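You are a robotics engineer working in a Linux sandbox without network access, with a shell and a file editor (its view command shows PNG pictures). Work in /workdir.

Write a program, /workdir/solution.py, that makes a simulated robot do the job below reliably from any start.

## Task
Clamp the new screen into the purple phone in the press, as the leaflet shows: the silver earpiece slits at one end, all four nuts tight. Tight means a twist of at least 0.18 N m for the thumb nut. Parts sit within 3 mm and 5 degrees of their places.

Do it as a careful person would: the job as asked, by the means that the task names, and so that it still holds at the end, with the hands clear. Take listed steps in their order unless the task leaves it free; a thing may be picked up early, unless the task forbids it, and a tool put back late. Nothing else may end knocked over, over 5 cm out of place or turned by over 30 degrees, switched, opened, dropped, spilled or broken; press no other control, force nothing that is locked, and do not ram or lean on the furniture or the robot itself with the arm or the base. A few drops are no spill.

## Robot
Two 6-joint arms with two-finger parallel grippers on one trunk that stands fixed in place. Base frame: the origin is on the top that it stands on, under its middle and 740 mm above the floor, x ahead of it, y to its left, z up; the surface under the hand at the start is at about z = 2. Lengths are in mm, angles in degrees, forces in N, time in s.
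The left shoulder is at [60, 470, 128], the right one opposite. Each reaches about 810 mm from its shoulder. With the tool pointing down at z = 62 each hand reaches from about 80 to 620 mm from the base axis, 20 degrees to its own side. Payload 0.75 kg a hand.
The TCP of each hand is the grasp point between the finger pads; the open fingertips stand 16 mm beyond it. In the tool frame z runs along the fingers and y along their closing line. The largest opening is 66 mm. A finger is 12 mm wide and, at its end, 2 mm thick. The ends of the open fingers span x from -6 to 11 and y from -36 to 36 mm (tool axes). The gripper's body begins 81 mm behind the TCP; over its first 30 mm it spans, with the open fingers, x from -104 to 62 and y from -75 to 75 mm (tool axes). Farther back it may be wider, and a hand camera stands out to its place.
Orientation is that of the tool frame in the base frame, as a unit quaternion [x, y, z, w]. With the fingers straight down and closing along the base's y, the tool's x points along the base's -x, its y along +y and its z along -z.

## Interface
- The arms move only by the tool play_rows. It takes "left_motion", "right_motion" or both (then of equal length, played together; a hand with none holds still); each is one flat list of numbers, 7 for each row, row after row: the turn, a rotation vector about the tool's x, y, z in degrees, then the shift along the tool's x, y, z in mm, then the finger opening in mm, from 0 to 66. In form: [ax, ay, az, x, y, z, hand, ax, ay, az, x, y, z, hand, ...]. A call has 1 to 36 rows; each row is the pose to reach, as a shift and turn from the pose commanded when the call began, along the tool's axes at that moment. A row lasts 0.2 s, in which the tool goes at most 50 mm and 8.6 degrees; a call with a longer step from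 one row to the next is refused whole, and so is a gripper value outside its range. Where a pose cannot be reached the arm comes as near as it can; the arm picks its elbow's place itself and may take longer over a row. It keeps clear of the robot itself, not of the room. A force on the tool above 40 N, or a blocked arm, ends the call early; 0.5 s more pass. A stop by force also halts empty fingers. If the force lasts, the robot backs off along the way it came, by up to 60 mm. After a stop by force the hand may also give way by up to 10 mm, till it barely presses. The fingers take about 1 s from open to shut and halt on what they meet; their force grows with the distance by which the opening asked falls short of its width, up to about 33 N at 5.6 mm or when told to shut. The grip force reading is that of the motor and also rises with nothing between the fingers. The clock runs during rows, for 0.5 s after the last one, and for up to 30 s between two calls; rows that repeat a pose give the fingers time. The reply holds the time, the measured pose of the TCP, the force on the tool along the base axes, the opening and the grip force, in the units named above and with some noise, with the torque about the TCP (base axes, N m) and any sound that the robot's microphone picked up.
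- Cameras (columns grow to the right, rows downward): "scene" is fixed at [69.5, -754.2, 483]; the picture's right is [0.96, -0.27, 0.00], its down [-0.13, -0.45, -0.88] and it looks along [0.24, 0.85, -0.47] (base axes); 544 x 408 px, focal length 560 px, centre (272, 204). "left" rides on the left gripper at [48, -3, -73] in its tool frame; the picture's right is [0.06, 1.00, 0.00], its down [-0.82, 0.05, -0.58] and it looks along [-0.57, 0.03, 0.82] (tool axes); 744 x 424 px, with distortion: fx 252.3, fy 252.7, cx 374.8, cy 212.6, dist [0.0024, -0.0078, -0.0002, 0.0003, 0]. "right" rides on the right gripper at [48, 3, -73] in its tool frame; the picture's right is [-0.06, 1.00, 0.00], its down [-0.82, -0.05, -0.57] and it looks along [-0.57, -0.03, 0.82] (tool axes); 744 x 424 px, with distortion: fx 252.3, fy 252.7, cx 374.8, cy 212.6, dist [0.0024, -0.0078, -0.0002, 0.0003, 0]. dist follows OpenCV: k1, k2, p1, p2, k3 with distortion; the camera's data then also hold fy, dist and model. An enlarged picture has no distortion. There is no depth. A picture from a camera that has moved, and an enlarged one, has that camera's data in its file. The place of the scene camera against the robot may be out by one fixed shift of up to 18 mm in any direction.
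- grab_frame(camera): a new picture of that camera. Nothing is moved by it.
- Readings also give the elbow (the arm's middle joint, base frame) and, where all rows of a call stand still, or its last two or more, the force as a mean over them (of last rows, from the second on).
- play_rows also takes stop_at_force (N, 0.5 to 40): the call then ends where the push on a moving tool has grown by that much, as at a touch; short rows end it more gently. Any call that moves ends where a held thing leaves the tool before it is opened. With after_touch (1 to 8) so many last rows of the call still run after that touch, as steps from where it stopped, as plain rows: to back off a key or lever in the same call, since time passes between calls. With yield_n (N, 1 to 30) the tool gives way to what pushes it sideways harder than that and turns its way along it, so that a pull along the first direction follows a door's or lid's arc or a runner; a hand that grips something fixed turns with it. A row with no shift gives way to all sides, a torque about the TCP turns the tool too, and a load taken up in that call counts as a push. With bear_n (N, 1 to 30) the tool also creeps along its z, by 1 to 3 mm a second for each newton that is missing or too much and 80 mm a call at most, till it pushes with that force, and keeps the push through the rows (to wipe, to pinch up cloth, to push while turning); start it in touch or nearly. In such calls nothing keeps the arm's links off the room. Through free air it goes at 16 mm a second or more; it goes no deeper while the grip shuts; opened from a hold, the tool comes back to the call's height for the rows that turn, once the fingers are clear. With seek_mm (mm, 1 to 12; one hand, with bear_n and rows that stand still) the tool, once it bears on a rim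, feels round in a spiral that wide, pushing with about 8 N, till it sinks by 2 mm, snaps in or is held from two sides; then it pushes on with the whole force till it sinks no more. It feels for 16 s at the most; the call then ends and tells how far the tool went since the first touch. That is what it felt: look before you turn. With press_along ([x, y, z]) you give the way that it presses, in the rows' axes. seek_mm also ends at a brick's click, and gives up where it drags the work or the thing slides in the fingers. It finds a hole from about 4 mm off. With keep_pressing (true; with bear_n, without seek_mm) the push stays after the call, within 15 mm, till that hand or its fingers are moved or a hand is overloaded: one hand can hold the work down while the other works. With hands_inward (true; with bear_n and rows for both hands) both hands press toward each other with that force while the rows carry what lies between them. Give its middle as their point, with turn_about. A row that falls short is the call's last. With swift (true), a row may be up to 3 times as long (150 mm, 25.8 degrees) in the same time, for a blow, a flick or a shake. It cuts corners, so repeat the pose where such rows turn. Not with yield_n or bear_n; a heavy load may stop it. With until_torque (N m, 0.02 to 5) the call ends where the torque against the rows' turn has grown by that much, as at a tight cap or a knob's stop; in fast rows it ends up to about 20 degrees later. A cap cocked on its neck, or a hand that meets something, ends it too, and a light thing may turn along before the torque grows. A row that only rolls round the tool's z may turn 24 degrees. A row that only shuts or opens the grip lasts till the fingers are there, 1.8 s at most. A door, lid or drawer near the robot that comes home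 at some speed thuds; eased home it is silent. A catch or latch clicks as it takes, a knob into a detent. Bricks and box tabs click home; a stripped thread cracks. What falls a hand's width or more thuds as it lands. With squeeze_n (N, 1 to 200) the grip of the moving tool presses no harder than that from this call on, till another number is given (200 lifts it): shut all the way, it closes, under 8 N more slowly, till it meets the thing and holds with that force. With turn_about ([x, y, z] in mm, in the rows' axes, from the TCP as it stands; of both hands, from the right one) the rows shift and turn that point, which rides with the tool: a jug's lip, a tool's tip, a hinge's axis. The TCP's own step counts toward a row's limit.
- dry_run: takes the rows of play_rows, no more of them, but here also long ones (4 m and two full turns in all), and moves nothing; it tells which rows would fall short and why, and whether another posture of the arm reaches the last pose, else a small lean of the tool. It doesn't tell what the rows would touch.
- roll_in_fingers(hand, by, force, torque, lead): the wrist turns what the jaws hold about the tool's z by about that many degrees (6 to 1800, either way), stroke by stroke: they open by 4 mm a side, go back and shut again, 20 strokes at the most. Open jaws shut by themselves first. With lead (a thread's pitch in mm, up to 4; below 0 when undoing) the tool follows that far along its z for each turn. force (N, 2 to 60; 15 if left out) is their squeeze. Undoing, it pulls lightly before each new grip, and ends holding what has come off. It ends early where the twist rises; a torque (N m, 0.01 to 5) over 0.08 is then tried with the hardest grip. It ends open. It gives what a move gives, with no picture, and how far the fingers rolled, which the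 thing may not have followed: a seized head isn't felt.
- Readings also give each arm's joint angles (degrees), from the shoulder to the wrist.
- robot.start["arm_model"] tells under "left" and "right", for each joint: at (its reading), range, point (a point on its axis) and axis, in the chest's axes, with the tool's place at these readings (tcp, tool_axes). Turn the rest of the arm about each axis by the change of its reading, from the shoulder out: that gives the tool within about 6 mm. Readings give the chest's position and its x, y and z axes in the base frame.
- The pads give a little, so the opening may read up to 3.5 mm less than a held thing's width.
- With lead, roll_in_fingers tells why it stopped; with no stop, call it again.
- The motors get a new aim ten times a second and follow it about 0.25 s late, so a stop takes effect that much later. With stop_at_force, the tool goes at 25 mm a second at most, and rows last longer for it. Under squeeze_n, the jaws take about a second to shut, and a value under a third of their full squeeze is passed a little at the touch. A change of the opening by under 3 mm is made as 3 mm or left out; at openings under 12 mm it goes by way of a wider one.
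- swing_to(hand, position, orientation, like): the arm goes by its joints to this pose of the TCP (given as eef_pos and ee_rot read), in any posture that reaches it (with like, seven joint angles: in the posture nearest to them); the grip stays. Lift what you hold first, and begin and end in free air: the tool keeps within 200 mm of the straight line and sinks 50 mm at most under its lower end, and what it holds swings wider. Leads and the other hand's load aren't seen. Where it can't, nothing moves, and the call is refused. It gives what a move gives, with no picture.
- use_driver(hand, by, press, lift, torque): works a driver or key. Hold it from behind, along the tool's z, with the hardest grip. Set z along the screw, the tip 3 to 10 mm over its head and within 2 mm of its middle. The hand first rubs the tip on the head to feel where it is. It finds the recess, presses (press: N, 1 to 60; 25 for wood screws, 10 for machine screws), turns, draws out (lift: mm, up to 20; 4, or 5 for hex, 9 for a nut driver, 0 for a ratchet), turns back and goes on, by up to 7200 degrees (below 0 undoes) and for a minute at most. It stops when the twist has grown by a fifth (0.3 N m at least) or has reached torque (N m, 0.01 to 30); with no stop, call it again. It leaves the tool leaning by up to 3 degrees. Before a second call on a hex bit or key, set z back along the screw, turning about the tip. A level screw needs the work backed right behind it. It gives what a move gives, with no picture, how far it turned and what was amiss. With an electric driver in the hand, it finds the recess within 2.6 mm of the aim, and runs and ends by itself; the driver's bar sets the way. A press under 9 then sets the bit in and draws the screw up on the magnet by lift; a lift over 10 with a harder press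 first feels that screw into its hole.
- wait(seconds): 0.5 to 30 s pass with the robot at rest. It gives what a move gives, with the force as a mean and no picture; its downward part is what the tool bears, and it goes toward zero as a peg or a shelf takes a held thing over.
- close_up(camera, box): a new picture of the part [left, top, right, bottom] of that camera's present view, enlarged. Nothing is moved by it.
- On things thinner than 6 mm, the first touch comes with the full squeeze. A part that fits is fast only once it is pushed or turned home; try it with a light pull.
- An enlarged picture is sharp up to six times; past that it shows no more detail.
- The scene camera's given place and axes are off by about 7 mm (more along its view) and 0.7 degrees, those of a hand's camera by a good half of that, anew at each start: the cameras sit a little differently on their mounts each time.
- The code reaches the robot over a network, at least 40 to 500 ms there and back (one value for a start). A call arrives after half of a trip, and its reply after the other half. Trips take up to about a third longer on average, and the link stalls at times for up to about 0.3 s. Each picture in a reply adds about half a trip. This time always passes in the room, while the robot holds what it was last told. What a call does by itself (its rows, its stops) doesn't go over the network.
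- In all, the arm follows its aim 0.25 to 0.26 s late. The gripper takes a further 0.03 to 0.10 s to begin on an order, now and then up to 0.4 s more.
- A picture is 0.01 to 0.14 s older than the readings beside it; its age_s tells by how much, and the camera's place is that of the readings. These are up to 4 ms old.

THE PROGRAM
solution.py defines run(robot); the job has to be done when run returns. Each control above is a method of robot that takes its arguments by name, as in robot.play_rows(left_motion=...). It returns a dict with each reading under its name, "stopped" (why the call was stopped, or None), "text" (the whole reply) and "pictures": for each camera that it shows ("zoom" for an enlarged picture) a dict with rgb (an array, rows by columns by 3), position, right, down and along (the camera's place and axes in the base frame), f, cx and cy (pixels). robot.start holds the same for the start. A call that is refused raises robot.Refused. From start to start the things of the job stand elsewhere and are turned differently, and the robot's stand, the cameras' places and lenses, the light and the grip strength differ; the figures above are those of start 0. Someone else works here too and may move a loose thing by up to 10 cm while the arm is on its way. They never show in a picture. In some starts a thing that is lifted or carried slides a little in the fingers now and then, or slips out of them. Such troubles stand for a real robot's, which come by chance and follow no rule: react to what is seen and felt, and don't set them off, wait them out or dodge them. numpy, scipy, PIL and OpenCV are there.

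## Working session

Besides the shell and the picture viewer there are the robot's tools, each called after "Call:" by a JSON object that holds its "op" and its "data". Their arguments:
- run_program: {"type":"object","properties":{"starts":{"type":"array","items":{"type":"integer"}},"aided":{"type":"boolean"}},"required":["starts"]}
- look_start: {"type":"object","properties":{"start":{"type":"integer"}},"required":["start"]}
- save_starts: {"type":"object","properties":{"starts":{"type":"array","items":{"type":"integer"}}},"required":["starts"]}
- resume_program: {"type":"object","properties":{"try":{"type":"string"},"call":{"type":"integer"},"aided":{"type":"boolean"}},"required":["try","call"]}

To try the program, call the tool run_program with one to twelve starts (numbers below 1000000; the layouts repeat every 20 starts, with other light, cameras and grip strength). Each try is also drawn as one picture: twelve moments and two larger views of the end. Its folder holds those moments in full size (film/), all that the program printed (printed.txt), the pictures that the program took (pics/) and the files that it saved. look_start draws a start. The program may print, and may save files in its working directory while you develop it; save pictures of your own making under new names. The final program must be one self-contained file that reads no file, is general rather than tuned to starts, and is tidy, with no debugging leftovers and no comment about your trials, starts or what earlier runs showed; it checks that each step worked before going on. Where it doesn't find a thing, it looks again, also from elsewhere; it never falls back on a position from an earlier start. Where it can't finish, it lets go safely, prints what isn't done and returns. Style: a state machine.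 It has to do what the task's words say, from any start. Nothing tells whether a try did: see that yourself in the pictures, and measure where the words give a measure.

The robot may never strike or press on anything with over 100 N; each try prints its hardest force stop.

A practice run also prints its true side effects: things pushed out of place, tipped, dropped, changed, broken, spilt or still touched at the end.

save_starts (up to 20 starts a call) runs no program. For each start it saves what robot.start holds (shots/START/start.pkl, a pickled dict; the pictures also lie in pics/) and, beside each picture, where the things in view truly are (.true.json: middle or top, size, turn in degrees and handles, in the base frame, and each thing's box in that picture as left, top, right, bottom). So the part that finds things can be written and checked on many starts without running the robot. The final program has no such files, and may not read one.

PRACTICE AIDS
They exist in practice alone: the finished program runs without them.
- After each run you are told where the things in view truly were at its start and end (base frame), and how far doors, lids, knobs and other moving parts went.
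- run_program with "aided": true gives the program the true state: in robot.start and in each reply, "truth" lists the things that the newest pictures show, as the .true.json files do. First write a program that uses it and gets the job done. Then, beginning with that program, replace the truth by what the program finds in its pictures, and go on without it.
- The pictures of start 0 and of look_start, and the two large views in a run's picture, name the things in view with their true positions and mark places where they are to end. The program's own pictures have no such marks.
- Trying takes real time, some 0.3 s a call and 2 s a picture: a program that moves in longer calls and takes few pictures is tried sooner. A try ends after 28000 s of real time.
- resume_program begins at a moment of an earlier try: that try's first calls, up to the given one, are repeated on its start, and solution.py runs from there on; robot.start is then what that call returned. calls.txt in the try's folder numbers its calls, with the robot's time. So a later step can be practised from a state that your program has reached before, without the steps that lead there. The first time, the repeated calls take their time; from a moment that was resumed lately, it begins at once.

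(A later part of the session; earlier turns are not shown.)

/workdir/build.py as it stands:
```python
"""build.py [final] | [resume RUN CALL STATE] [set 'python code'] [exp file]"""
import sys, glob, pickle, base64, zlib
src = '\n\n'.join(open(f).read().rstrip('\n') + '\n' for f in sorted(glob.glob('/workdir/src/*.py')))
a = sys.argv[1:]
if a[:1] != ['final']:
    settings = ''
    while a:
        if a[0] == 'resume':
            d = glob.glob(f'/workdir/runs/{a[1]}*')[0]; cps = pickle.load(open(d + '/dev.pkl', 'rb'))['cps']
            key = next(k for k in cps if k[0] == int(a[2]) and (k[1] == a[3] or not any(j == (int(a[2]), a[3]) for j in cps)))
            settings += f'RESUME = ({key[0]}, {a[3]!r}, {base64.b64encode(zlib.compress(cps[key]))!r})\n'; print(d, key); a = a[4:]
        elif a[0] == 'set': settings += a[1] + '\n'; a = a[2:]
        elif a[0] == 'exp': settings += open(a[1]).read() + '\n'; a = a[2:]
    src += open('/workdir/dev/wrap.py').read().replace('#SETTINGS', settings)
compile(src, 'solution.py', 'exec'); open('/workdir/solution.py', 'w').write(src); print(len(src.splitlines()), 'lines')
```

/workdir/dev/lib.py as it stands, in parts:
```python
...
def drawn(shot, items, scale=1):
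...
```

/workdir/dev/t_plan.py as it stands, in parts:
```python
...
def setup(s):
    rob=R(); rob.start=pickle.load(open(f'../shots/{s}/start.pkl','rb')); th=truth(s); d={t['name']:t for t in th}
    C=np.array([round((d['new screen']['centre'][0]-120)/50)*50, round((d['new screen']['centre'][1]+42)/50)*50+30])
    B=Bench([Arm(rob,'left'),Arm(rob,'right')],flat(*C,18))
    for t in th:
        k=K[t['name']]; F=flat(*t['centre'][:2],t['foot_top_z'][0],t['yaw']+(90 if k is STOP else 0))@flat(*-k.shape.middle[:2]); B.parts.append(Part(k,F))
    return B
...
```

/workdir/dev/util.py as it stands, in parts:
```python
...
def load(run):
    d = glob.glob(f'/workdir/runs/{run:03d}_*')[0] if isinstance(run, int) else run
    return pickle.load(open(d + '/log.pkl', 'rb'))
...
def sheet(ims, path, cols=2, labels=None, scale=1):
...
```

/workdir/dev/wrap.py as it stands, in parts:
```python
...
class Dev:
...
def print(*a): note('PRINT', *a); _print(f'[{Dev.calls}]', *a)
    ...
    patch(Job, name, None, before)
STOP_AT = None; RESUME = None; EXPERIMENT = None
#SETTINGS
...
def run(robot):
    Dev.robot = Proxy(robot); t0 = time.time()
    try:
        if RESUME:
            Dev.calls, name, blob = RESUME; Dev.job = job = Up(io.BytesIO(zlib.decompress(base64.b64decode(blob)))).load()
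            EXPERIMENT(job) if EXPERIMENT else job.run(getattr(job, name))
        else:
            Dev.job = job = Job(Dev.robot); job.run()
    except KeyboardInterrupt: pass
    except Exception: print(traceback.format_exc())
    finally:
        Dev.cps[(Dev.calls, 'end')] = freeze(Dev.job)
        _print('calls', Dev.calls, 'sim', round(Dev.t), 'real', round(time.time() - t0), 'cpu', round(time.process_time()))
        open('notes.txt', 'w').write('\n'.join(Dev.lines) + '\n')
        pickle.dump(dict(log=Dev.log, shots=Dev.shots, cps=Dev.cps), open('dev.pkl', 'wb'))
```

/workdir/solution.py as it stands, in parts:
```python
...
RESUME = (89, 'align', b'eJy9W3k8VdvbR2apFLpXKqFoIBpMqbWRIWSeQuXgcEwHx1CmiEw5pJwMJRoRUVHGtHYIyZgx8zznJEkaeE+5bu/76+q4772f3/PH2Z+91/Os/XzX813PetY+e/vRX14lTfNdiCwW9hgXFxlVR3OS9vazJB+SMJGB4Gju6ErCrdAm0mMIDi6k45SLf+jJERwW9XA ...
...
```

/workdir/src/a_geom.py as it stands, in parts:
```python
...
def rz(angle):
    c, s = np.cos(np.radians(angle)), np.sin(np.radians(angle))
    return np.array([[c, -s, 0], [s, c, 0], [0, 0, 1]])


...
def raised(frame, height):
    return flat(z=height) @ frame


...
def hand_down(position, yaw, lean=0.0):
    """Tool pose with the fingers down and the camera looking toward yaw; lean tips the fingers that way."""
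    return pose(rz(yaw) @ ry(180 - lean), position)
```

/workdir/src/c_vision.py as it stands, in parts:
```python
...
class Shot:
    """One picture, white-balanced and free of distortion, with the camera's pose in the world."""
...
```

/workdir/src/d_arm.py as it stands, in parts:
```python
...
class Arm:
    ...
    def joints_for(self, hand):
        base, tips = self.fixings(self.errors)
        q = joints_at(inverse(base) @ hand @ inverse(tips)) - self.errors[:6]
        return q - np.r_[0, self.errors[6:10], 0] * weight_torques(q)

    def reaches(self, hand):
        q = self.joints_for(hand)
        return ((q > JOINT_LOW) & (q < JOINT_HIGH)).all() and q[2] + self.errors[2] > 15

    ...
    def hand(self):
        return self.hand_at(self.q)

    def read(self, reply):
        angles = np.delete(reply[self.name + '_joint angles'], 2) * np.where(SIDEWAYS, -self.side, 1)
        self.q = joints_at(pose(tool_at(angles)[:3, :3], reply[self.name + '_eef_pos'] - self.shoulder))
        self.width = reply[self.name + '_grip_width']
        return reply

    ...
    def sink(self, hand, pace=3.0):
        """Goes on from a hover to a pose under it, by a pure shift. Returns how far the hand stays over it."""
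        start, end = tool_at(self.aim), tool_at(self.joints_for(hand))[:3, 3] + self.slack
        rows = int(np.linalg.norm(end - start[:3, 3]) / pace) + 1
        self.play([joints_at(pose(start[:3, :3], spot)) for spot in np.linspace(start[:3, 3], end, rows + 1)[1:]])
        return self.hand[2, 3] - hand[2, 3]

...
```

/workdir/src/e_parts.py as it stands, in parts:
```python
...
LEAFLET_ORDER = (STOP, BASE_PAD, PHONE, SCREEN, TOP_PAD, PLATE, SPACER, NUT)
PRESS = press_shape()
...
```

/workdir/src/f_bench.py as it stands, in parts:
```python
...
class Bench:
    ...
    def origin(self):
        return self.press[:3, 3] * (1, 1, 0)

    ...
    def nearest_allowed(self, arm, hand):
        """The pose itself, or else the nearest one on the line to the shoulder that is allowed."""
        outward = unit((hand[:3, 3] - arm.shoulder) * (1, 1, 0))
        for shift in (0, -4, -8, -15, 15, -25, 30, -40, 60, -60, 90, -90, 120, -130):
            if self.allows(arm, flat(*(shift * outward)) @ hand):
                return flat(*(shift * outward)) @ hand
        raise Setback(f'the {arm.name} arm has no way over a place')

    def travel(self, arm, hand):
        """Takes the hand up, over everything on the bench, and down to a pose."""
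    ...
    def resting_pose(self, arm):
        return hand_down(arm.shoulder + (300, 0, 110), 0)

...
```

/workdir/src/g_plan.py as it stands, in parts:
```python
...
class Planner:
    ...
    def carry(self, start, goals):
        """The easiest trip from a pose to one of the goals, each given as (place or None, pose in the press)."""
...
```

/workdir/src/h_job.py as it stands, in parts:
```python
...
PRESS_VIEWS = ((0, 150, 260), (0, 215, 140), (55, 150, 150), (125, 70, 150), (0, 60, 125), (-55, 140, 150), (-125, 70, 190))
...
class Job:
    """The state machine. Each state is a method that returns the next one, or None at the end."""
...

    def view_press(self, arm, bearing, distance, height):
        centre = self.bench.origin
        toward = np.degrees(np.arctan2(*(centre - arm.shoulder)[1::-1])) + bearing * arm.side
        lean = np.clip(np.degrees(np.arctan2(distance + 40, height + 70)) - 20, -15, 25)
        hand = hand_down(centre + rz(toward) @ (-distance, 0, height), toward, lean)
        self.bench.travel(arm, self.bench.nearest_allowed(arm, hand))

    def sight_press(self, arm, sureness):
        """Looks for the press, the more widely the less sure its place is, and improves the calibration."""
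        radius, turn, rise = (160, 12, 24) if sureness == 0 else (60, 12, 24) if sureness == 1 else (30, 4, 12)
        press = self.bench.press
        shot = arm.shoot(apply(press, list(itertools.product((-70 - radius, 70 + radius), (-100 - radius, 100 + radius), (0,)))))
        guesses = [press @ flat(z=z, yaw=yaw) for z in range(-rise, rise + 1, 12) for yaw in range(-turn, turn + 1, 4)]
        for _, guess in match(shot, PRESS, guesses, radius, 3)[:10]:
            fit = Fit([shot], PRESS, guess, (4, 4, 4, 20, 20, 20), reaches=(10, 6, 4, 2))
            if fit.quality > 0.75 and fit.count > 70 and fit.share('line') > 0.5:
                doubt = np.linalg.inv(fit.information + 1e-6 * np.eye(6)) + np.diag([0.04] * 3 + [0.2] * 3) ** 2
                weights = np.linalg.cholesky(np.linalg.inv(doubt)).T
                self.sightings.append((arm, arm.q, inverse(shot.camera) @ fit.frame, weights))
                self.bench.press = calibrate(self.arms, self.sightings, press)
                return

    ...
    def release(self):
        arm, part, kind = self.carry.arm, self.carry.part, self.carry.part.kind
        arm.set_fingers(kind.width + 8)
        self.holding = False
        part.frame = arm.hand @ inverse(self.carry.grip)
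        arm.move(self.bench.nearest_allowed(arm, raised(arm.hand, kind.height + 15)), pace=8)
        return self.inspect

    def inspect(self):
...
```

```bash
cd /workdir && cat dev/t_plan.py dev/util.py && cat > dev/t_views.py <<'EOF'
from lib import *
class R: pass
for S in range(20):
    st,tr=load(S)[:2] if False else (pickle.load(open(f'/workdir/shots/{S}/start.pkl','rb')),None)
    r=R(); r.start=st; job=Job(r)
    t=json.load(open(glob.glob(f'/workdir/shots/{S}/pics/*scene*.true.json')[0]))
    if S==0: print(str(t)[:600])
EOF
cd dev && python3 t_views.py
```

```text
from lib import *
import time
def truth(s):
    th=[]
    for c in ('scene','left','right'):
        for t in json.load(open(f'../shots/{s}/pics/000_{c}.true.json'))['things']:
            if not any(t['name']==u['name'] and t['centre']==u['centre'] for u in th): th.append(t)
    return th
K={'corner stop':STOP,'base pad':BASE_PAD,'glued phone body':PHONE,'new screen':SCREEN,'top pad':TOP_PAD,'pressure plate':PLATE,'nylon spacer':SPACER,'thumb nut':NUT}
class R: pass
def setup(s):
    rob=R(); rob.start=pickle.load(open(f'../shots/{s}/start.pkl','rb')); th=truth(s); d={t['name']:t for t in th}
    C=np.array([round((d['new screen']['centre'][0]-120)/50)*50, round((d['new screen']['centre'][1]+42)/50)*50+30])
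    B=Bench([Arm(rob,'left'),Arm(rob,'right')],flat(*C,18))
    for t in th:
        k=K[t['name']]; F=flat(*t['centre'][:2],t['foot_top_z'][0],t['yaw']+(90 if k is STOP else 0))@flat(*-k.shape.middle[:2]); B.parts.append(Part(k,F))
    return B
if __name__=='__main__':
  for s in map(int,sys.argv[1:]):
    B=setup(s); out=[]; t0=time.time()
    for k in LEAFLET_ORDER:
        out.append('|')
        while B.loose(k):
            c=next_carry(B,k)
            if c is None: out.append('FAIL'+str([p.frame[:2,3].round() for p in B.loose(k)])); B.parts=[p for p in B.parts if p not in B.loose(k)]; break
            lean=round(180-tilt_of(c.grip))
            out.append(f"{c.arm.name[0]}{c.cost:.0f}"+(f"/{lean}" if lean else '')+('' if c.place is not None else f"S({c.goal[0,3]:.0f},{c.goal[1,3]:.0f})"))
            c.part.place=c.place; c.part.frame=c.goal if c.place is not None else B.press@c.goal
    print(s,B.origin[:2],' '.join(out),round(time.time()-t0),flush=True)
import pickle, cv2, numpy as np, glob, json
def load(run):
    d = glob.glob(f'/workdir/runs/{run:03d}_*')[0] if isinstance(run, int) else run
    return pickle.load(open(d + '/log.pkl', 'rb'))
def pic(e):
    p = dict(next(iter(e['r']['pictures'].values())))
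    p['rgb'] = cv2.imdecode(p['rgb'], 1)[:, :, ::-1].copy()
    return p
def sheet(ims, path, cols=2, labels=None, scale=1):
    h = max(i.shape[0] for i in ims); w = max(i.shape[1] for i in ims)
    rows = -(-len(ims) // cols)
    m = np.zeros((rows * h, cols * w, 3), np.uint8)
    for k, i in enumerate(ims):
        r, c = divmod(k, cols)
        m[r * h:r * h + i.shape[0], c * w:c * w + i.shape[1]] = i[:, :, ::-1]
        if labels is not None:
            cv2.putText(m, str(labels[k]), (c * w + 4, r * h + 16), 0, 0.55, (0, 0, 0), 3); cv2.putText(m, str(labels[k]), (c * w + 4, r * h + 16), 0, 0.55, (0, 255, 255), 1)
    if scale != 1: m = cv2.resize(m, None, fx=scale, fy=scale, interpolation=cv2.INTER_AREA)
    cv2.imwrite(path, m)
def show(L, idx, path='/workdir/tmp/a.png', cols=2, scale=1):
    sheet([pic(L[i])['rgb'] for i in idx], path, cols, idx, scale)
{'time_s': 0.0, 'things': [{'name': 'corner stop', 'centre': [361.0, 214.0, 8.0], 'size': [27.0, 27.0, 11.0], 'yaw': -88.0, 'tilt': 0, 'foot_top_z': [2.0, 13.0], 'box': [269, 173, 284, 185]}, {'name': 'corner stop', 'centre': [437.0, 104.0, 8.0], 'size': [27.0, 27.0, 11.0], 'yaw': 122.0, 'tilt': 0, 'foot_top_z': [2.0, 13.0], 'box': [321, 192, 338, 206]}, {'name': 'corner stop', 'centre': [480.0, 288.0, 7.0], 'size': [27.0, 27.0, 11.0], 'yaw': -128.0, 'tilt': 5, 'foot_top_z': [0.0, 14.0], 'box': [311, 155, 327, 165]}, {'name': 'corner stop', 'centre': [276.0, 224.0, 8.0], 'size': [27.0, 27.0, 1
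```

```bash
cd /workdir/dev && cat > t_views.py <<'EOF'
from t_plan import *
seen=set()
for S in range(20):
    B=setup(S)
    if tuple(B.origin) in seen: continue
    seen.add(tuple(B.origin))
    rob=R(); rob.start=pickle.load(open(f'../shots/{S}/start.pkl','rb')); job=Job(rob); job.bench.press=B.press; out=[]
    for arm in job.arms:
        def follow(path,free=True,arm=arm): arm.q=path[-1]
        arm.follow=follow
    for arm in job.arms:
        for o in job.arms: o.q=o.joints_for(job.bench.resting_pose(o))
        for v in PRESS_VIEWS:
            try: job.view_press(arm,*v); out.append(f'{np.linalg.norm(arm.hand[:2,3]-B.origin[:2])-v[1]:.0f}')
            except Setback as e: out.append('FAIL')
        out.append('|')
    print(S,B.origin,*out)
EOF
python3 t_views.py
```

```text
0 [250.  30.   0.] 0 -90 0 0 -0 0 -0 | -0 0 0 -17 -0 -0 -15 |
1 [200.  30.   0.] -0 -90 -0 0 0 -0 0 | 0 0 0 -13 0 -0 -17 |
3 [250. 130.   0.] 0 -60 0 0 0 0 0 | 0 -0 -0 FAIL -0 0 FAIL |
4 [200.  80.   0.] 0 -90 -0 -0 0 -0 0 | 0 0 -0 -0 0 -0 -0 |
6 [250.  80.   0.] 0 -60 0 0 0 0 0 | 0 0 0 -0 -0 -0 30 |
7 [200. 130.   0.] -0 -90 0 -0 0 0 0 | 0 -0 0 31 -0 0 FAIL |
16 [300.  30.   0.] 0 -60 0 -5 0 0 -13 | 0 -0 -0 -15 -0 0 -1 |
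17 [300.  80.   0.] 0 -30 -0 0 0 0 -0 | 0 0 -0 30 0 0 30 |
```

```bash
cd /workdir && python3 - <<'EOF'
p='src/h_job.py'; s=open(p).read()
a=s.index("    def view_press("); b=s.index("    def sight_press(")
s=s[:a]+'''    def view_press(self, arm, bearing, distance, height):
        """Goes to a view of the press, less far round it where the arm is too short."""
        centre = self.bench.origin
        lean = np.clip(np.degrees(np.arctan2(distance + 40, height + 70)) - 20, -15, 25)
        for share in (1, 0.85, 0.7, 0.55):
            toward = np.degrees(np.arctan2(*(centre - arm.shoulder)[1::-1])) + share * bearing * arm.side
            hand = hand_down(centre + rz(toward) @ (-distance, 0, height), toward, lean)
            if arm.reaches(hand):
                break
        self.bench.travel(arm, self.bench.nearest_allowed(arm, hand))

'''+s[b:]
open(p,'w').write(s)
EOF
cd dev && python3 t_views.py && timeout 500 python3 t_plan.py 0 3 13 && cd .. && python3 build.py set "STOP_AT = lambda job, name: name == 'insert' and job.carry.part.kind is NUT"
```

```text
0 [250.  30.   0.] 0 -90 0 0 -0 0 -0 | -0 0 0 -0 -0 -0 0 |
1 [200.  30.   0.] -0 -90 -0 0 0 -0 0 | 0 0 0 0 0 -0 0 |
3 [250. 130.   0.] 0 -60 0 0 0 0 0 | 0 -0 -0 33 -0 0 58 |
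4 [200.  80.   0.] 0 -90 -0 -0 0 -0 0 | 0 0 -0 -0 0 -0 2 |
6 [250.  80.   0.] 0 -60 0 0 0 0 0 | 0 0 0 -0 -0 -0 10 |
7 [200. 130.   0.] -0 -90 0 -0 0 0 0 | 0 -0 0 19 -0 0 33 |
16 [300.  30.   0.] 0 -60 0 0 0 0 0 | 0 -0 -0 0 -0 0 0 |
17 [300.  80.   0.] 0 -30 -0 0 0 0 -0 | 0 0 -0 10 0 0 19 |
0 [250.  30.] | l1 l1 l4 l25/20S(-122,-69) r9/20 | l5/4 | l2 | r3/4 | r2 | r2 | r1 l1 r1 l3/4 | r8 r11/20S(140,0) l1 r11/20S(20,-140) r1 76
3 [250. 130.] | l1 l2/4 l5/4 l6/10 | l5/4 | l3 | l2 | r13/20S(-160,40) l2 | l7/20 | l1 l1 l2 l3/4 | l1 l11/10S(100,-160) l1 r10/10S(80,-140) l1 54
13 [200.  30.] | l1 l1 l4 l4 | l5/4 | l2 | l2 | r2 | r2 | l1 l1 l2 l3/4 | r2 l6 r10/10S(140,-20) r1 28
1401 lines
```

Call:
{"op": "run_program", "data": {"starts": [0,3,13]}}

```text
start 0: the program ran to its end; ended at 162 s after 102 calls; force stops 0; side effects: sp stop3 is still touched; picture: runs/015_start0/film.png
truly, at the start (base frame, mm): corner stop middle [361.0, 214.0, 8.0], turned -88.0 degrees; corner stop middle [437.0, 104.0, 8.0], turned 122.0 degrees; corner stop middle [480.0, 288.0, 7.0], turned -128.0 degrees; corner stop middle [276.0, 224.0, 8.0], turned 40.0 degrees; base pad middle [365.0, 111.0, 12.0], turned -88.0 degrees; glued phone body middle [344.0, 328.0, 6.0], turned -96.0 degrees; new screen middle [369.0, -32.0, 10.0], turned -88.0 degrees; top pad middle [419.0, -248.0, 6.0], turned 160.0 degrees; pressure plate middle [175.0, -229.0, 20.0], turned -68.0 degrees; nylon spacer middle [444.0, 154.0, 7.0], turned 106.0 degrees; nylon spacer middle [221.0, 287.0, 7.0], turned -163.0 degrees; nylon spacer middle [244.0, -113.0, 7.0], turned -107.0 degrees; nylon spacer middle [321.0, -198.0, 7.0], turned -167.0 degrees; thumb nut middle [457.0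, 49.0, 9.0], turned -97.0 degrees; thumb nut middle [460.0, -8.0, 9.0], turned -85.0 degrees; thumb nut middle [448.0, -65.0, 9.0], turned -121.0 degrees
truly, at the end (base frame, mm): corner stop middle [361.0, 214.0, 8.0], turned -88.0 degrees; corner stop middle [437.0, 104.0, 8.0], turned 122.0 degrees; corner stop middle [480.0, 288.0, 7.0], turned -128.0 degrees; corner stop middle [282.0, 94.0, 31.0], turned 0.0 degrees; base pad middle [365.0, 111.0, 12.0], turned -88.0 degrees; glued phone body middle [344.0, 328.0, 6.0], turned -96.0 degrees; new screen middle [369.0, -32.0, 10.0], turned -88.0 degrees; top pad middle [419.0, -248.0, 6.0], turned 160.0 degrees; pressure plate middle [175.0, -229.0, 20.0], turned -68.0 degrees; nylon spacer middle [444.0, 154.0, 7.0], turned 106.0 degrees; nylon spacer middle [221.0, 287.0, 7.0], turned -163.0 degrees; nylon spacer middle [244.0, -113.0, 7.0], turned -107.0 degrees; nylon spacer middle [321.0, -198.0, 7.0], turned -167.0 degrees; thumb nut middle [457.0, 49.0, 9.0], turned -97.0 degrees; thumb nut middle [460.0, -8.0, 9.0], turned -85.0 degrees; thumb nut middle [448.0, -65.0, 9.0], turned -121.0 degrees
[102] Setback in insert: the corner stop does not go in
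calls 102 sim 161 real 219 cpu 11

start 3: the program ran to its end; ended at 328 s after 178 calls; force stops 0; side effects: sp stop2 is still touched; picture: runs/015_start3/film.png
truly, at the start (base frame, mm): corner stop middle [328.0, 293.0, 8.0], turned 89.0 degrees; corner stop middle [190.0, 284.0, 8.0], turned -52.0 degrees; corner stop middle [229.0, 447.0, 7.0], turned 94.0 degrees; corner stop middle [206.0, 363.0, 8.0], turned 140.0 degrees; base pad middle [370.0, 202.0, 12.0], turned -90.0 degrees; glued phone body middle [428.0, 436.0, 6.0], turned 100.0 degrees; new screen middle [374.0, 51.0, 10.0], turned -89.0 degrees; top pad middle [430.0, -185.0, 6.0], turned 143.0 degrees; pressure plate middle [241.0, -147.0, 20.0], turned -13.0 degrees; nylon spacer middle [254.0, 392.0, 7.0], turned 173.0 degrees; nylon spacer middle [431.0, 205.0, 7.0], turned 163.0 degrees; nylon spacer middle [260.0, 322.0, 7.0], turned -76.0 degrees; nylon spacer middle [286.0, 263.0, 7.0], turned 3.0 degrees; thumb nut middle [461.0, 86.0, 9.0], turned -92.0 degrees; thumb nut middle [324.0, -42.0, 9.0], turned -87.0 degrees; thumb nut middle [454.0, -17.0, 9.0], turned -84.0 degrees
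truly, at the end (base frame, mm): corner stop middle [282.0, 194.0, 24.0], turned 0.0 degrees; corner stop middle [282.0, 65.0, 24.0], turned -90.0 degrees; corner stop middle [219.0, 65.0, 31.0], turned 180.0 degrees; corner stop middle [219.0, 194.0, 24.0], turned 90.0 degrees; base pad middle [370.0, 202.0, 12.0], turned -90.0 degrees; glued phone body middle [428.0, 436.0, 6.0], turned 100.0 degrees; new screen middle [374.0, 51.0, 10.0], turned -89.0 degrees; top pad middle [430.0, -185.0, 6.0], turned 143.0 degrees; pressure plate middle [241.0, -147.0, 20.0], turned -13.0 degrees; nylon spacer middle [254.0, 392.0, 7.0], turned 173.0 degrees; nylon spacer middle [431.0, 205.0, 7.0], turned 163.0 degrees; nylon spacer middle [260.0, 322.0, 7.0], turned -76.0 degrees; nylon spacer middle [286.0, 263.0, 7.0], turned 3.0 degrees; thumb nut middle [461.0, 86.0, 9.0], turned -92.0 degrees; thumb nut middle [324.0, -42.0, 9.0], turned -87.0 degrees; thumb nut middle [454.0, -17.0, 9.0], turned -84.0 degrees
[107] corner stop is in [ 0.   -0.05 -0.18  0.52 -0.2   0.18]
[129] corner stop is in [ 0.13 -0.38 -0.2   0.5  -0.36  0.19]
[156] corner stop is in [-0.04 -0.15 -0.16  0.43 -0.32 -0.1 ]
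[178] Setback in insert: the corner stop does not go in
calls 178 sim 328 real 434 cpu 13

start 13: the program ran to its end; ended at 248 s after 144 calls; force stops 0; side effects: sp stop2 is still touched; sp stop2 does not stay where it was left; picture: runs/015_start13/film.png
truly, at the start (base frame, mm): corner stop middle [116.0, 246.0, 8.0], turned 136.0 degrees; corner stop middle [176.0, 168.0, 8.0], turned -76.0 degrees; corner stop middle [106.0, 183.0, 7.0], turned 129.0 degrees; corner stop middle [208.0, 231.0, 8.0], turned 151.0 degrees; base pad middle [321.0, 106.0, 12.0], turned -81.0 degrees; glued phone body middle [335.0, 236.0, 6.0], turned -5.0 degrees; new screen middle [320.0, -42.0, 10.0], turned -90.0 degrees; top pad middle [283.0, -227.0, 6.0], turned -101.0 degrees; pressure plate middle [121.0, -244.0, 20.0], turned 2.0 degrees; nylon spacer middle [397.0, 153.0, 7.0], turned -129.0 degrees; nylon spacer middle [311.0, 350.0, 5.0], turned 176.0 degrees; nylon spacer middle [244.0, 279.0, 7.0], turned -82.0 degrees; nylon spacer middle [387.0, 109.0, 7.0], turned -77.0 degrees; thumb nut middle [395.0, -12.0, 9.0], turned 81.0 degrees; thumb nut middle [407.0, -97.0, 9.0], turned 178.0 degrees; thumb nut middle [395.0, -166.0, 9.0], turned -134.0 degrees
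truly, at the end (base frame, mm): corner stop middle [116.0, 246.0, 8.0], turned 136.0 degrees; corner stop middle [232.0, 94.0, 24.0], turned 0.0 degrees; corner stop middle [169.0, -35.0, 31.0], turned -180.0 degrees; corner stop middle [169.0, 95.0, 24.0], turned 90.0 degrees; base pad middle [321.0, 106.0, 12.0], turned -81.0 degrees; glued phone body middle [335.0, 236.0, 6.0], turned -5.0 degrees; new screen middle [320.0, -42.0, 10.0], turned -90.0 degrees; top pad middle [283.0, -227.0, 6.0], turned -101.0 degrees; pressure plate middle [121.0, -244.0, 20.0], turned 2.0 degrees; nylon spacer middle [397.0, 153.0, 7.0], turned -129.0 degrees; nylon spacer middle [387.0, 109.0, 7.0], turned -77.0 degrees; thumb nut middle [395.0, -12.0, 9.0], turned 81.0 degrees; thumb nut middle [407.0, -97.0, 9.0], turned 178.0 degrees; thumb nut middle [395.0, -166.0, 9.0], turned -134.0 degrees; thumb nut middle [410.0, -231.0, 9.0], turned 149.0 degrees; press base middle [200.0, 30.0, 35.0], turned -90.0 degrees
[102] corner stop is in [-0.07 -0.27 -0.36  0.18  0.26  0.03]
[125] corner stop is in [-0.05  0.12 -0.15  0.38  0.18  0.17]
[144] Setback in insert: the corner stop does not go in
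calls 144 sim 248 real 343 cpu 12
```

```bash
cd /workdir/runs && tail -n 32 015_start0/notes.txt | cut -c1-190; echo; grep -A60 "STATE approach" 015_start13/notes.txt | grep "STATE approach\|hover\|sink\|locate\|press \|fingers\|PRINT" | cut -c1-170
```

```text
[74 122]   locate spacer q0.16 n14 [ 474.95 -238.52    2.87] gap [ -0.44   1.06  13.57  -0.84 -11.01  -0.13] tilt 1.1
[75 122]   locate spacer q0.24 n20 [ 464.24 -216.35    3.33] gap [  0.3    0.48 -11.76   7.35   4.37   0.33] tilt 0.6
[76 128]   move r 11 to [ 368.3 -217.9  230.5] dq [-10.8 -26.9  42.4  -0.  -15.5  -0. ] miss [-0.02 -0.09  0.13  0.85  3.19  0.47] F [4.1, 4.7, 3.0] w 13.8
[78 128]   locate top pad q0.91 n119 [ 421.24 -240.31    2.  ] gap [  0.49  -0.24 -19.34   0.03   0.25  -1.  ] tilt 0.5
[79 128]   locate spacer q0.99 n79 [ 323.78 -192.01    4.2 ] gap [  0.39   0.16 -10.75   0.07   0.55   1.2 ] tilt 0.4
[80 131]   move r 8 to [ 208.8 -228.5  231. ] dq [ 19.  -22.4  25.5   0.1  -3.1  -0.3] miss [-0.04 -0.04 -0.09  1.21  1.53  0.95] F [1.5, 2.9, 2.6] w 13.8
[82 131]   locate pressure plate q0.90 n144 [ 177.6  -226.23    1.13] gap [  0.03   0.15 -67.57  -0.27   0.2   -1.87] tilt 0.1
[82 131] STATE choose
[82 131] STATE approach corner stop left place 0 cost 0.7 lean 0 hand yaw -89
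[83 136]   move r 13 to [ 357.8 -469.6  236.9] dq [-58.1   3.2  -4.4  -0.2   1.3   0.2] miss [-0.2   0.46  0.1  -2.23  0.36 -1.11] F [-1.6, -0.5, -2.3] w 13.8
[84 140]   move l 14 to [270.4 233.2  49.7] dq [-48.4  10.8  25.5  -0.5 -36.9   0.8] miss [-0.02 -0.08 -0.28  2.34 -0.52  1.11] F [0.5, -0.8, 1.3] w 38.7
[85 140]   locate corner stop q1.00 n95 [272.52 237.78   1.92] gap [ 0.02 -0.03  0.04 -0.49 -0.15 -0.68] tilt 0.0
[86 141]   move l 2 to [269.7 234.3  23. ] dq [-0.4  2.9  2.7 -0.1 -5.6 -0.6] miss [ 0.07 -0.03 -0.09  2.05  0.83  1.11] F [3.3, -2.3, 0.1] w 38.7
[87 141]   locate corner stop q1.00 n95 [272.55 238.11   1.58] gap [ 0.03 -0.14 -0.08  0.03  0.34 -0.34] tilt 0.1
[88 143]   hover 1 miss [ 0.03  0.01 -0.02  0.43 -0.16 -1.17] trim [-0.01 -0.23  0.03 -0.    0.09 -0.08] F [0.0, -0.9, 3.0]
[88 143] STATE grasp
[89 144]   sink z 4.6 miss [-0.03 -0.06 -0.11 -0.16  0.48 -0.38] F [0.4, -1.6, 2.8] w 38.7
[90 146]   fingers (0,) {'squeeze_n': 20} w 26.1 grip 18.7
[91 148]   move l 4 to [265.9 235.9  23.2] dq [ 0.  -2.6 -1.4  0.   4.  -0. ] miss [ 0.08  0.21  0.23 -2.24  1.59 -1.06] F [-1.1, 1.2, -0.7] w 26.1
[91 148] STATE bring
[92 151]   move l 13 to [277.7 105.6  45. ] dq [-10.4  16.2 -28.3   0.   12.   29.5] miss [ 0.1  -0.11 -0.23 -0.96  0.24  1.04] F [-2.0, 1.7, 0.4] w 26.1
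[92 151] STATE align
[94 151]   locate corner stop q0.94 n73 [284.25 105.36  41.79] gap [ 3.16 -0.07  0.1   0.01 -0.29 -0.26] tilt 3.3
[94 151]   press q0.84 n150 [-0.1   0.   -0.   -0.09  0.04 -0.45] sd [0.08 0.1  0.08 0.08 0.09 0.1 ]
[95 153]   hover 1 miss [-0.15 -0.11 -0.15  0.42 -0.36  1.48] trim [ 0.   -0.05  0.02 -0.03  0.05 -0.21] F [0.1, -1.5, 2.4]
[97 153]   locate corner stop q0.94 n73 [285.54 105.11  30.46] gap [ 0.03 -0.04  0.02  0.    0.04  0.04] tilt 0.3
[97 153]   press q0.80 n136 [-0.1   0.02 -0.1   0.04 -0.2  -0.25] sd [0.08 0.1  0.08 0.08 0.08 0.09]
[101 160]   hover 4 miss [-0.13  0.01 -0.13  0.28  0.37  0.73] trim [ 0.15 -0.04 -0.11 -0.06  0.16 -0.07] F [0.0, -1.6, 2.8]
[101 160] STATE insert
[102 161]   sink z 24.8 miss [-0.16  0.06 -0.03  0.51 -0.01  3.42] F [-0.4, 0.9, 9.0] w 26.1
[102 161] PRINT Setback in insert: the corner stop does not go in
[102 161] STATE recover

[79 147] STATE approach corner stop left place 1 cost 0.8 lean 0 hand yaw -90
[82 157]   locate corner stop q1.00 n95 [192.04 230.87   1.77] gap [ 0.13  0.06  0.18 -0.21  0.73 -0.94] tilt 0.4
[84 159]   locate corner stop q0.87 n83 [192.5  230.54   1.81] gap [-0.06  0.23 -0.2   0.45 -0.33  0.04] tilt 0.2
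[85 161]   hover 1 miss [ 0.   -0.01  0.09 -0.13  0.46 -0.56] trim [-0.07 -0.07 -0.23  0.06  0.11 -0.09] F [-0.2, -0.8, 2.6]
[86 162]   sink z 4.8 miss [-0.08 -0.08  0.12  0.55 -0.09  0.26] F [0.8, -0.1, 2.9] w 39.3
[87 164]   fingers (0,) {'squeeze_n': 20} w 26.0 grip 19.3
[91 170]   locate corner stop q0.99 n76 [155.3  102.65  43.99] gap [-0.22  0.01 -1.1   0.1   0.    0.42] tilt 0.4
[91 170]   press q0.99 n175 [-0.23  0.16  0.05  0.26 -0.24  0.3 ] sd [0.08 0.12 0.08 0.08 0.1  0.12]
[93 174]   hover 2 miss [ 0.16 -0.21 -0.07 -0.06  0.38  0.2 ] trim [-0.08 -0.05 -0.08  0.03  0.01 -0.08] F [-0.7, -0.4, 2.7]
[95 174]   locate corner stop q0.99 n76 [155.58 102.75  29.83] gap [ 0.03 -0.02  0.04  0.    0.04  0.04] tilt 0.1
[95 174]   press q0.96 n161 [-0.09  0.2  -0.04  0.02 -0.32  0.13] sd [0.07 0.11 0.08 0.08 0.1  0.1 ]
[96 176]   hover 1 miss [ 0.09 -0.08 -0.34 -0.    0.28 -0.09] trim [-0.05 -0.06 -0.09 -0.07 -0.03 -0.26] F [-0.9, -0.6, 1.9]
[97 178]   sink z 24.7 miss [-0.   -0.12 -0.33  0.06  0.24 -0.38] F [-0.3, -0.6, 2.6] w 26.0
[98 179]   sink z 19.2 miss [-0.2  -0.17 -0.32  0.08  0.17  1.3 ] F [0.0, -0.5, 6.6] w 26.0
[99 180]   fingers (35,) {} w 35.2 grip 0.0
[102 182]   locate corner stop q1.00 n95 [155.64 102.9   18.02] gap [-0.04 -0.23 -0.06  0.26 -0.16  0.35] tilt 0.2
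[102 182]   press q0.96 n176 [-0.07  0.13 -0.07 -0.05 -0.   -0.01] sd [0.08 0.11 0.08 0.08 0.11 0.11]
[102 182] PRINT corner stop is in [-0.07 -0.27 -0.36  0.18  0.26  0.03]
[102 182] STATE approach corner stop left place 0 cost 1.2 lean 0 hand yaw -90
[104 188]   locate corner stop q1.00 n95 [176.71 164.97   2.01] gap [ 0.51 -0.03  0.33 -0.18 -0.35 -1.29] tilt 0.3
[106 190]   locate corner stop q1.00 n95 [176.42 164.93   1.66] gap [-0.1  -0.04 -0.06 -0.29 -0.04 -0.34] tilt 0.3
[107 192]   hover 1 miss [-0.07  0.14  0.34  0.27  0.08 -0.68] trim [-0.15 -0.13 -0.17  0.03  0.12 -0.15] F [0.2, -1.4, 2.3]
[108 193]   sink z 4.7 miss [-0.07  0.14  0.34  0.18  0.02  0.45] F [0.9, -0.6, 1.8] w 39.1
[109 195]   fingers (0,) {'squeeze_n': 20} w 26.2 grip 19.0
[113 202]   locate corner stop q0.99 n76 [231.54 102.1   41.58] gap [-0.04 -0.09 -0.09  0.07  0.02 -0.17] tilt 0.3
[113 202]   press q0.94 n154 [-0.1  -0.02 -0.11  0.42  0.25  0.22] sd [0.08 0.11 0.09 0.09 0.1  0.12]
[114 204]   hover 1 miss [-0.18 -0.15  0.14 -0.39 -0.59  0.84] trim [-0.05  0.02 -0.23 -0.05  0.2   0.05] F [-0.2, -1.2, 3.1]
[116 204]   locate corner stop q1.00 n76 [231.19 102.7   30.61] gap [ 0.14 -0.01 -0.01 -0.01  0.12  0.14] tilt 0.2
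[116 204]   press q0.83 n134 [-0.17  0.01  0.11  0.64 -0.36  0.29] sd [0.07 0.1  0.08 0.08 0.09 0.1 ]
[119 210]   hover 3 miss [-0.18 -0.19 -0.13  0.28  0.15  0.18] trim [ 0.06 -0.07 -0.06 -0.2   0.02  0.  ] F [-0.5, -1.0, 2.1]
[120 211]   sink z 25.1 miss [ 0.   -0.12 -0.12  0.36  0.08 -0.56] F [-0.1, 0.6, 2.7] w 26.2
[121 212]   sink z 19.6 miss [-0.18 -0.21 -0.11  0.21  0.4   1.52] F [-0.5, -0.3, 9.1] w 26.2
[122 214]   fingers (35,) {} w 35.2 grip 0.0
[125 216]   locate corner stop q1.00 n95 [231.75 103.17  18.01] gap [-0.06  0.33 -0.08 -0.12 -0.46  0.85] tilt 0.3
[125 216]   press q0.82 n149 [-0.15  0.03 -0.08  0.24  0.06  0.05] sd [0.08 0.11 0.08 0.08 0.09 0.11]
[125 216] PRINT corner stop is in [-0.05  0.12 -0.15  0.38  0.18  0.17]
[125 216] STATE approach corner stop left place 2 cost 3.8 lean 0 hand yaw -90
[127 220]   locate corner stop q1.00 n94 [ 89.98 184.26   0.48] gap [ 0.75  0.24 -0.36 -0.49 -0.31 -1.06] tilt 4.6
[129 222]   locate corner stop q1.00 n94 [ 89.7  184.1    0.46] gap [-0.16  0.04  0.14 -0.27 -0.16 -0.02] tilt 4.6
[131 226]   hover 2 miss [-0.29 -0.19  0.38  0.1   0.14 -0.24] trim [-0.11 -0.22 -0.1  -0.04  0.03 -0.25] F [-1.1, -0.7, 2.4]
[132 227]   sink z 3.5 miss [-0.39 -0.2   0.38  0.06  0.19  0.88] F [-0.4, -0.8, 2.9] w 39.1
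[133 228]   fingers (0,) {'squeeze_n': 20} w 26.7 grip 17.2
[137 238]   locate corner stop q0.97 n72 [155.24 -39.06  43.77] gap [ 3.12 -1.94 -0.77  0.39 -0.99 -0.49] tilt 3.7
[137 238]   press q0.99 n103 [-0.26  0.22 -0.08  0.15  0.05  0.14] sd [0.13 0.13 0.07 0.09 0.1  0.16]
[138 240]   hover 1 miss [-0.17 -0.13  0.01 -0.34 -0.77  0.29] trim [-0.02 -0.12 -0.15 -0.11  0.11 -0.18] F [-0.4, -2.5, 2.0]
[140 240]   locate corner stop q0.93 n69 [155.97 -39.57  30.6 ] gap [-0.1  -0.21  0.03  0.09  0.12  0.21] tilt 0.6
[140 240]   press q0.93 n85 [-0.35  0.02  0.04  0.13 -0.6   0.73] sd [0.12 0.15 0.09 0.09 0.1  0.2 ]
[143 246]   hover 3 miss [-0.14  0.08  0.05 -0.04 -0.01  0.52] trim [-0.07  0.19 -0.5   0.06  0.41 -0.16] F [0.3, 0.3, 2.0]
[144 248]   sink z 26.2 miss [ 0.1  -0.08  0.02  0.77  0.06  2.79] F [1.0, -1.4, 7.9] w 26.5
[144 248] PRINT Setback in insert: the corner stop does not go in
```

```bash
cd /workdir && ls runs/015_start0/pics | tail -n 6; cat > dev/v.py <<'EOF'
"""v.py RUN call call ... : sheet of the pictures with fits drawn"""
from lib import *
import io
run=glob.glob(f'/workdir/runs/{sys.argv[1]}*')[0]
D=pickle.load(open(run+'/dev.pkl','rb'))
def getshot(run,rec):
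    f=sorted(glob.glob(f"{run}/pics/{rec['call']+1:03d}_*.png") or glob.glob(f"{run}/pics/{rec['call']+1:03d}_*.jpg"))[0]
    p=json.load(open(f.rsplit('.',1)[0]+'.json')); p['rgb']=cv2.imread(f)[:,:,::-1].copy()
    s=Shot(p,rec['gain'],rec['camera']); s.masked=cv2.imdecode(rec['mask'],0); s.solids=rec.get('solids',[]); return s
SH={k.name:k.shape for k in LEAFLET_ORDER}; SH['press']=PRESS
if __name__=='__main__':
    ims=[];lab=[]
    raw='raw' in sys.argv
    for c in [int(a) for a in sys.argv[2:] if a.isdigit()]:
        rec=next(r for r in D['shots'] if r['call']==c); s=getshot(run,rec)
        best={}
        for n,fr,q,cnt,*_ in rec['fits']:
            if n in SH and (n not in best or q*cnt>best[n][0]): best[n]=(q*cnt,fr,q)
        ims.append(np.clip(s.image,0,255).astype(np.uint8) if raw else drawn(s,[(SH[n],b[1]) for n,b in best.items()])); lab.append(f"{c} "+' '.join(f'{n} {b[2]:.2f}' for n,b in best.items()))
    sheet(ims,'/workdir/tmp/a.png',min(2,len(ims)),lab)
EOF
cd dev && python3 v.py 015_start0 96 97
```

```text
113_left.json
113_left.png
115_zoom.json
115_zoom.png
116_left.json
116_left.pngTraceback (most recent call last):
  File "/workdir/dev/v.py", line 15, in <module>
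    rec=next(r for r in D['shots'] if r['call']==c); s=getshot(run,rec)
                                                       ~~~~~~~^^^^^^^^^
  File "/workdir/dev/v.py", line 7, in getshot
    f=sorted(glob.glob(f"{run}/pics/{rec['call']+1:03d}_*.png") or glob.glob(f"{run}/pics/{rec['call']+1:03d}_*.jpg"))[0]
      ~~~~~~~~~~~~~~~~~~~~~~~~~~~~~~~~~~~~~~~~~~~~~~~~~~~~~~~~~~~~~~~~~~~~~~~~~~~~~~~~~~~~~~~~~~~~~~~~~~~~~~~~~~~~~~~~^^^
IndexError: list index out of range
```

View /workdir/tmp/a.png

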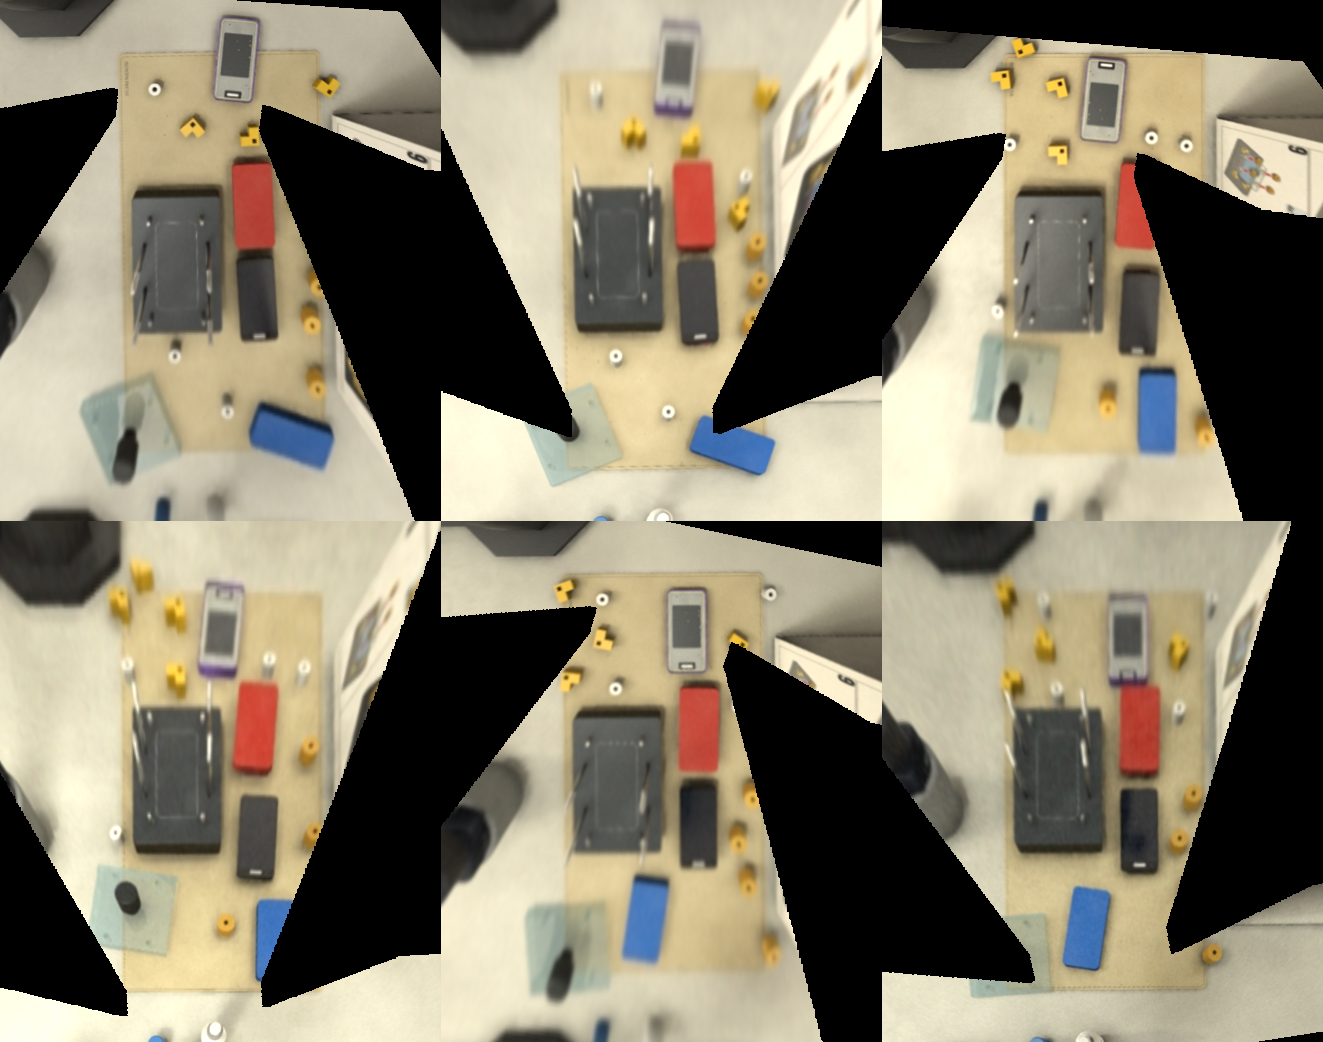

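```bash
cd /workdir/runs/015_start0 && ls pics/*.png | wc -l; ls pics/*.png | tr '\n' ' ' | sed 's#pics/##g' | cut -c1-1200; echo; tail -n 22 calls.txt | cut -c1-140; cat pics/115_zoom.json; python3 -c "
import pickle
d=pickle.load(open('dev.pkl','rb')); print([r['call'] for r in d['shots']])"
```

```text
61
000_left.png 000_right.png 000_scene.png 007_zoom.png 009_zoom.png 012_zoom.png 013_left.png 015_zoom.png 018_zoom.png 021_zoom.png 024_zoom.png 026_zoom.png 029_zoom.png 030_left.png 036_zoom.png 037_right.png 039_zoom.png 042_zoom.png 045_zoom.png 048_zoom.png 050_zoom.png 053_zoom.png 054_right.png 058_left.png 059_zoom.png 060_zoom.png 061_zoom.png 062_zoom.png 063_zoom.png 065_zoom.png 067_left.png 068_zoom.png 069_zoom.png 070_zoom.png 071_zoom.png 074_left.png 075_zoom.png 076_zoom.png 077_zoom.png 078_zoom.png 079_zoom.png 080_zoom.png 081_zoom.png 085_right.png 086_zoom.png 087_zoom.png 088_zoom.png 089_zoom.png 090_zoom.png 091_zoom.png 093_right.png 094_zoom.png 095_zoom.png 098_right.png 099_zoom.png 103_zoom.png 105_zoom.png 112_zoom.png 113_left.png 115_zoom.png 116_left.png 

81 131.4 s grab_frame
82 131.6 s close_up
83 135.8 s play_rows
84 139.7 s play_rows
85 139.8 s close_up
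86 141.3 s play_rows
87 141.3 s close_up
88 143.0 s play_rows
89 144.4 s play_rows
90 145.8 s play_rows
91 147.6 s play_rows
92 151.2 s play_rows
93 151.3 s close_up
94 151.4 s grab_frame
95 153.1 s play_rows
96 153.2 s close_up
97 153.3 s grab_frame
98 155.0 s play_rows
99 156.6 s play_rows
100 158.2 s play_rows
101 159.8 s play_rows
102 161.4 s play_rows
{"position": [272.2, 152.5, 121.3], "right": [0.9951, 0.0958, -0.0254], "down": [0.0879, -0.7343, 0.6732], "along": [0.0458, -0.6722, -0.739], "f": 1002.6, "cx": 365.6, "cy": 232.4, "age_s": 0.02}[6, 8, 10, 11, 13, 15, 17, 19, 21, 23, 24, 28, 29, 31, 33, 35, 37, 39, 41, 42, 45, 46, 47, 48, 49, 50, 51, 53, 54, 55, 56, 57, 59, 60, 61, 62, 63, 64, 65, 66, 69, 70, 71, 72, 73, 74, 75, 77, 78, 79, 81, 82, 85, 87, 93, 94, 96, 97]
```

```bash
cd /workdir/dev && python3 - <<'EOF'
s=open('v.py').read()
s=s.replace("""    f=sorted(glob.glob(f"{run}/pics/{rec['call']+1:03d}_*.png") or glob.glob(f"{run}/pics/{rec['call']+1:03d}_*.jpg"))[0]
""","""    fs=sorted(glob.glob(f"{run}/pics/*.png"),key=lambda f:int(os.path.basename(f).split('_')[0])); f=fs[[r['call'] for r in D['shots']].index(rec['call'])-len(D['shots'])]
""")
s=s.replace("def getshot(run,rec):","def getshot(run,rec,D=None):\n    D=D or globals()['D']")
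open('v.py','w').write(s)
EOF
python3 v.py 015_start0 96 97 93 94
```

```text
(no output)
```

View /workdir/tmp/a.png

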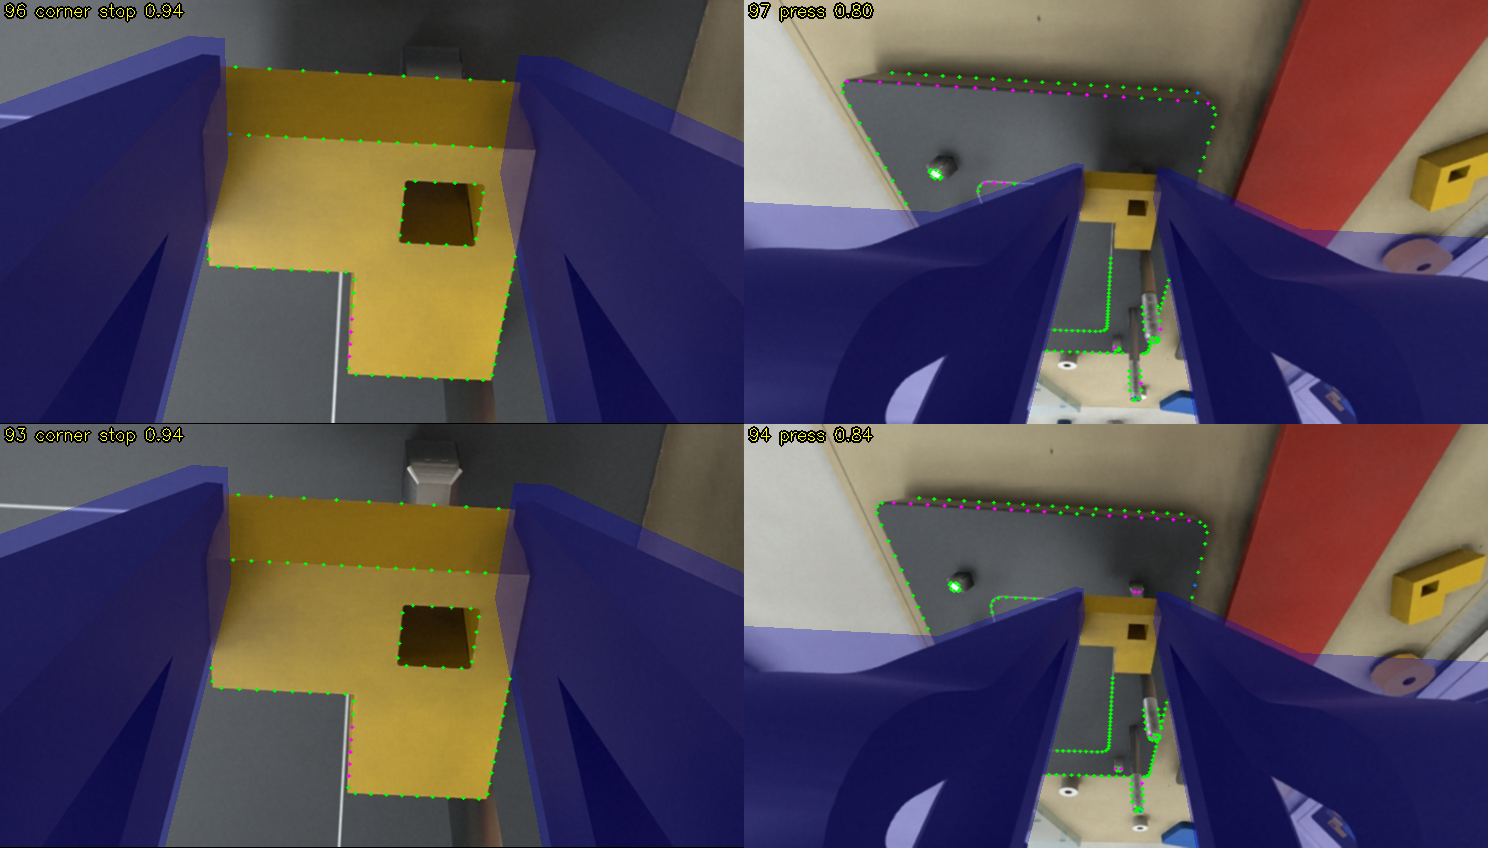

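```bash
cd /workdir && python3 - <<'EOF'
s=open('build.py').read()
s=s.replace("""settings += f'RESUME = ({key[0]}, {a[3]!r}, {base64.b64encode(zlib.compress(cps[key]))!r})\\n'""",
"""log = pickle.load(open(d + '/dev.pkl', 'rb'))['log']; last = [r for c, n, kw, r in log if c <= key[0] and 'left_eef_pos' in r][-1]
            settings += f'RESUME.append(({key[0]}, {a[3]!r}, {base64.b64encode(zlib.compress(cps[key]))!r}, {last["left_eef_pos"] + last["right_eef_pos"] + [last["t"]]!r}))\\n'""")
open('build.py','w').write(s)
s=open('dev/wrap.py').read()
s=s.replace("RESUME = None;","RESUME = [];")
s=s.replace("Dev.calls, name, blob = RESUME;","st = robot.start; here = np.r_[st['left_eef_pos'], st['right_eef_pos'], st['t']] if 'left_eef_pos' in st else None\n            Dev.calls, name, blob, _ = min(RESUME, key=lambda e: 0 if here is None else np.abs(here - e[3]).sum());")
open('dev/wrap.py','w').write(s)
EOF
cat > exp/push.py <<'EOF'
def EXPERIMENT(job):
    arm, kind = job.carry.arm, job.carry.part.kind
    for d in (4, 2, 0, -2, -4, -6):
        arm.sink(raised(job.target, d), pace=2)
    job.release(); job.inspect()
EOF
python3 build.py resume 015_start0 102 recover resume 015_start13 144 recover resume 015_start3 178 recover exp exp/push.py
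```

```text
/workdir/runs/015_start0 (102, 'recover')
/workdir/runs/015_start13 (144, 'recover')
/workdir/runs/015_start3 (178, 'recover')
1410 lines
```

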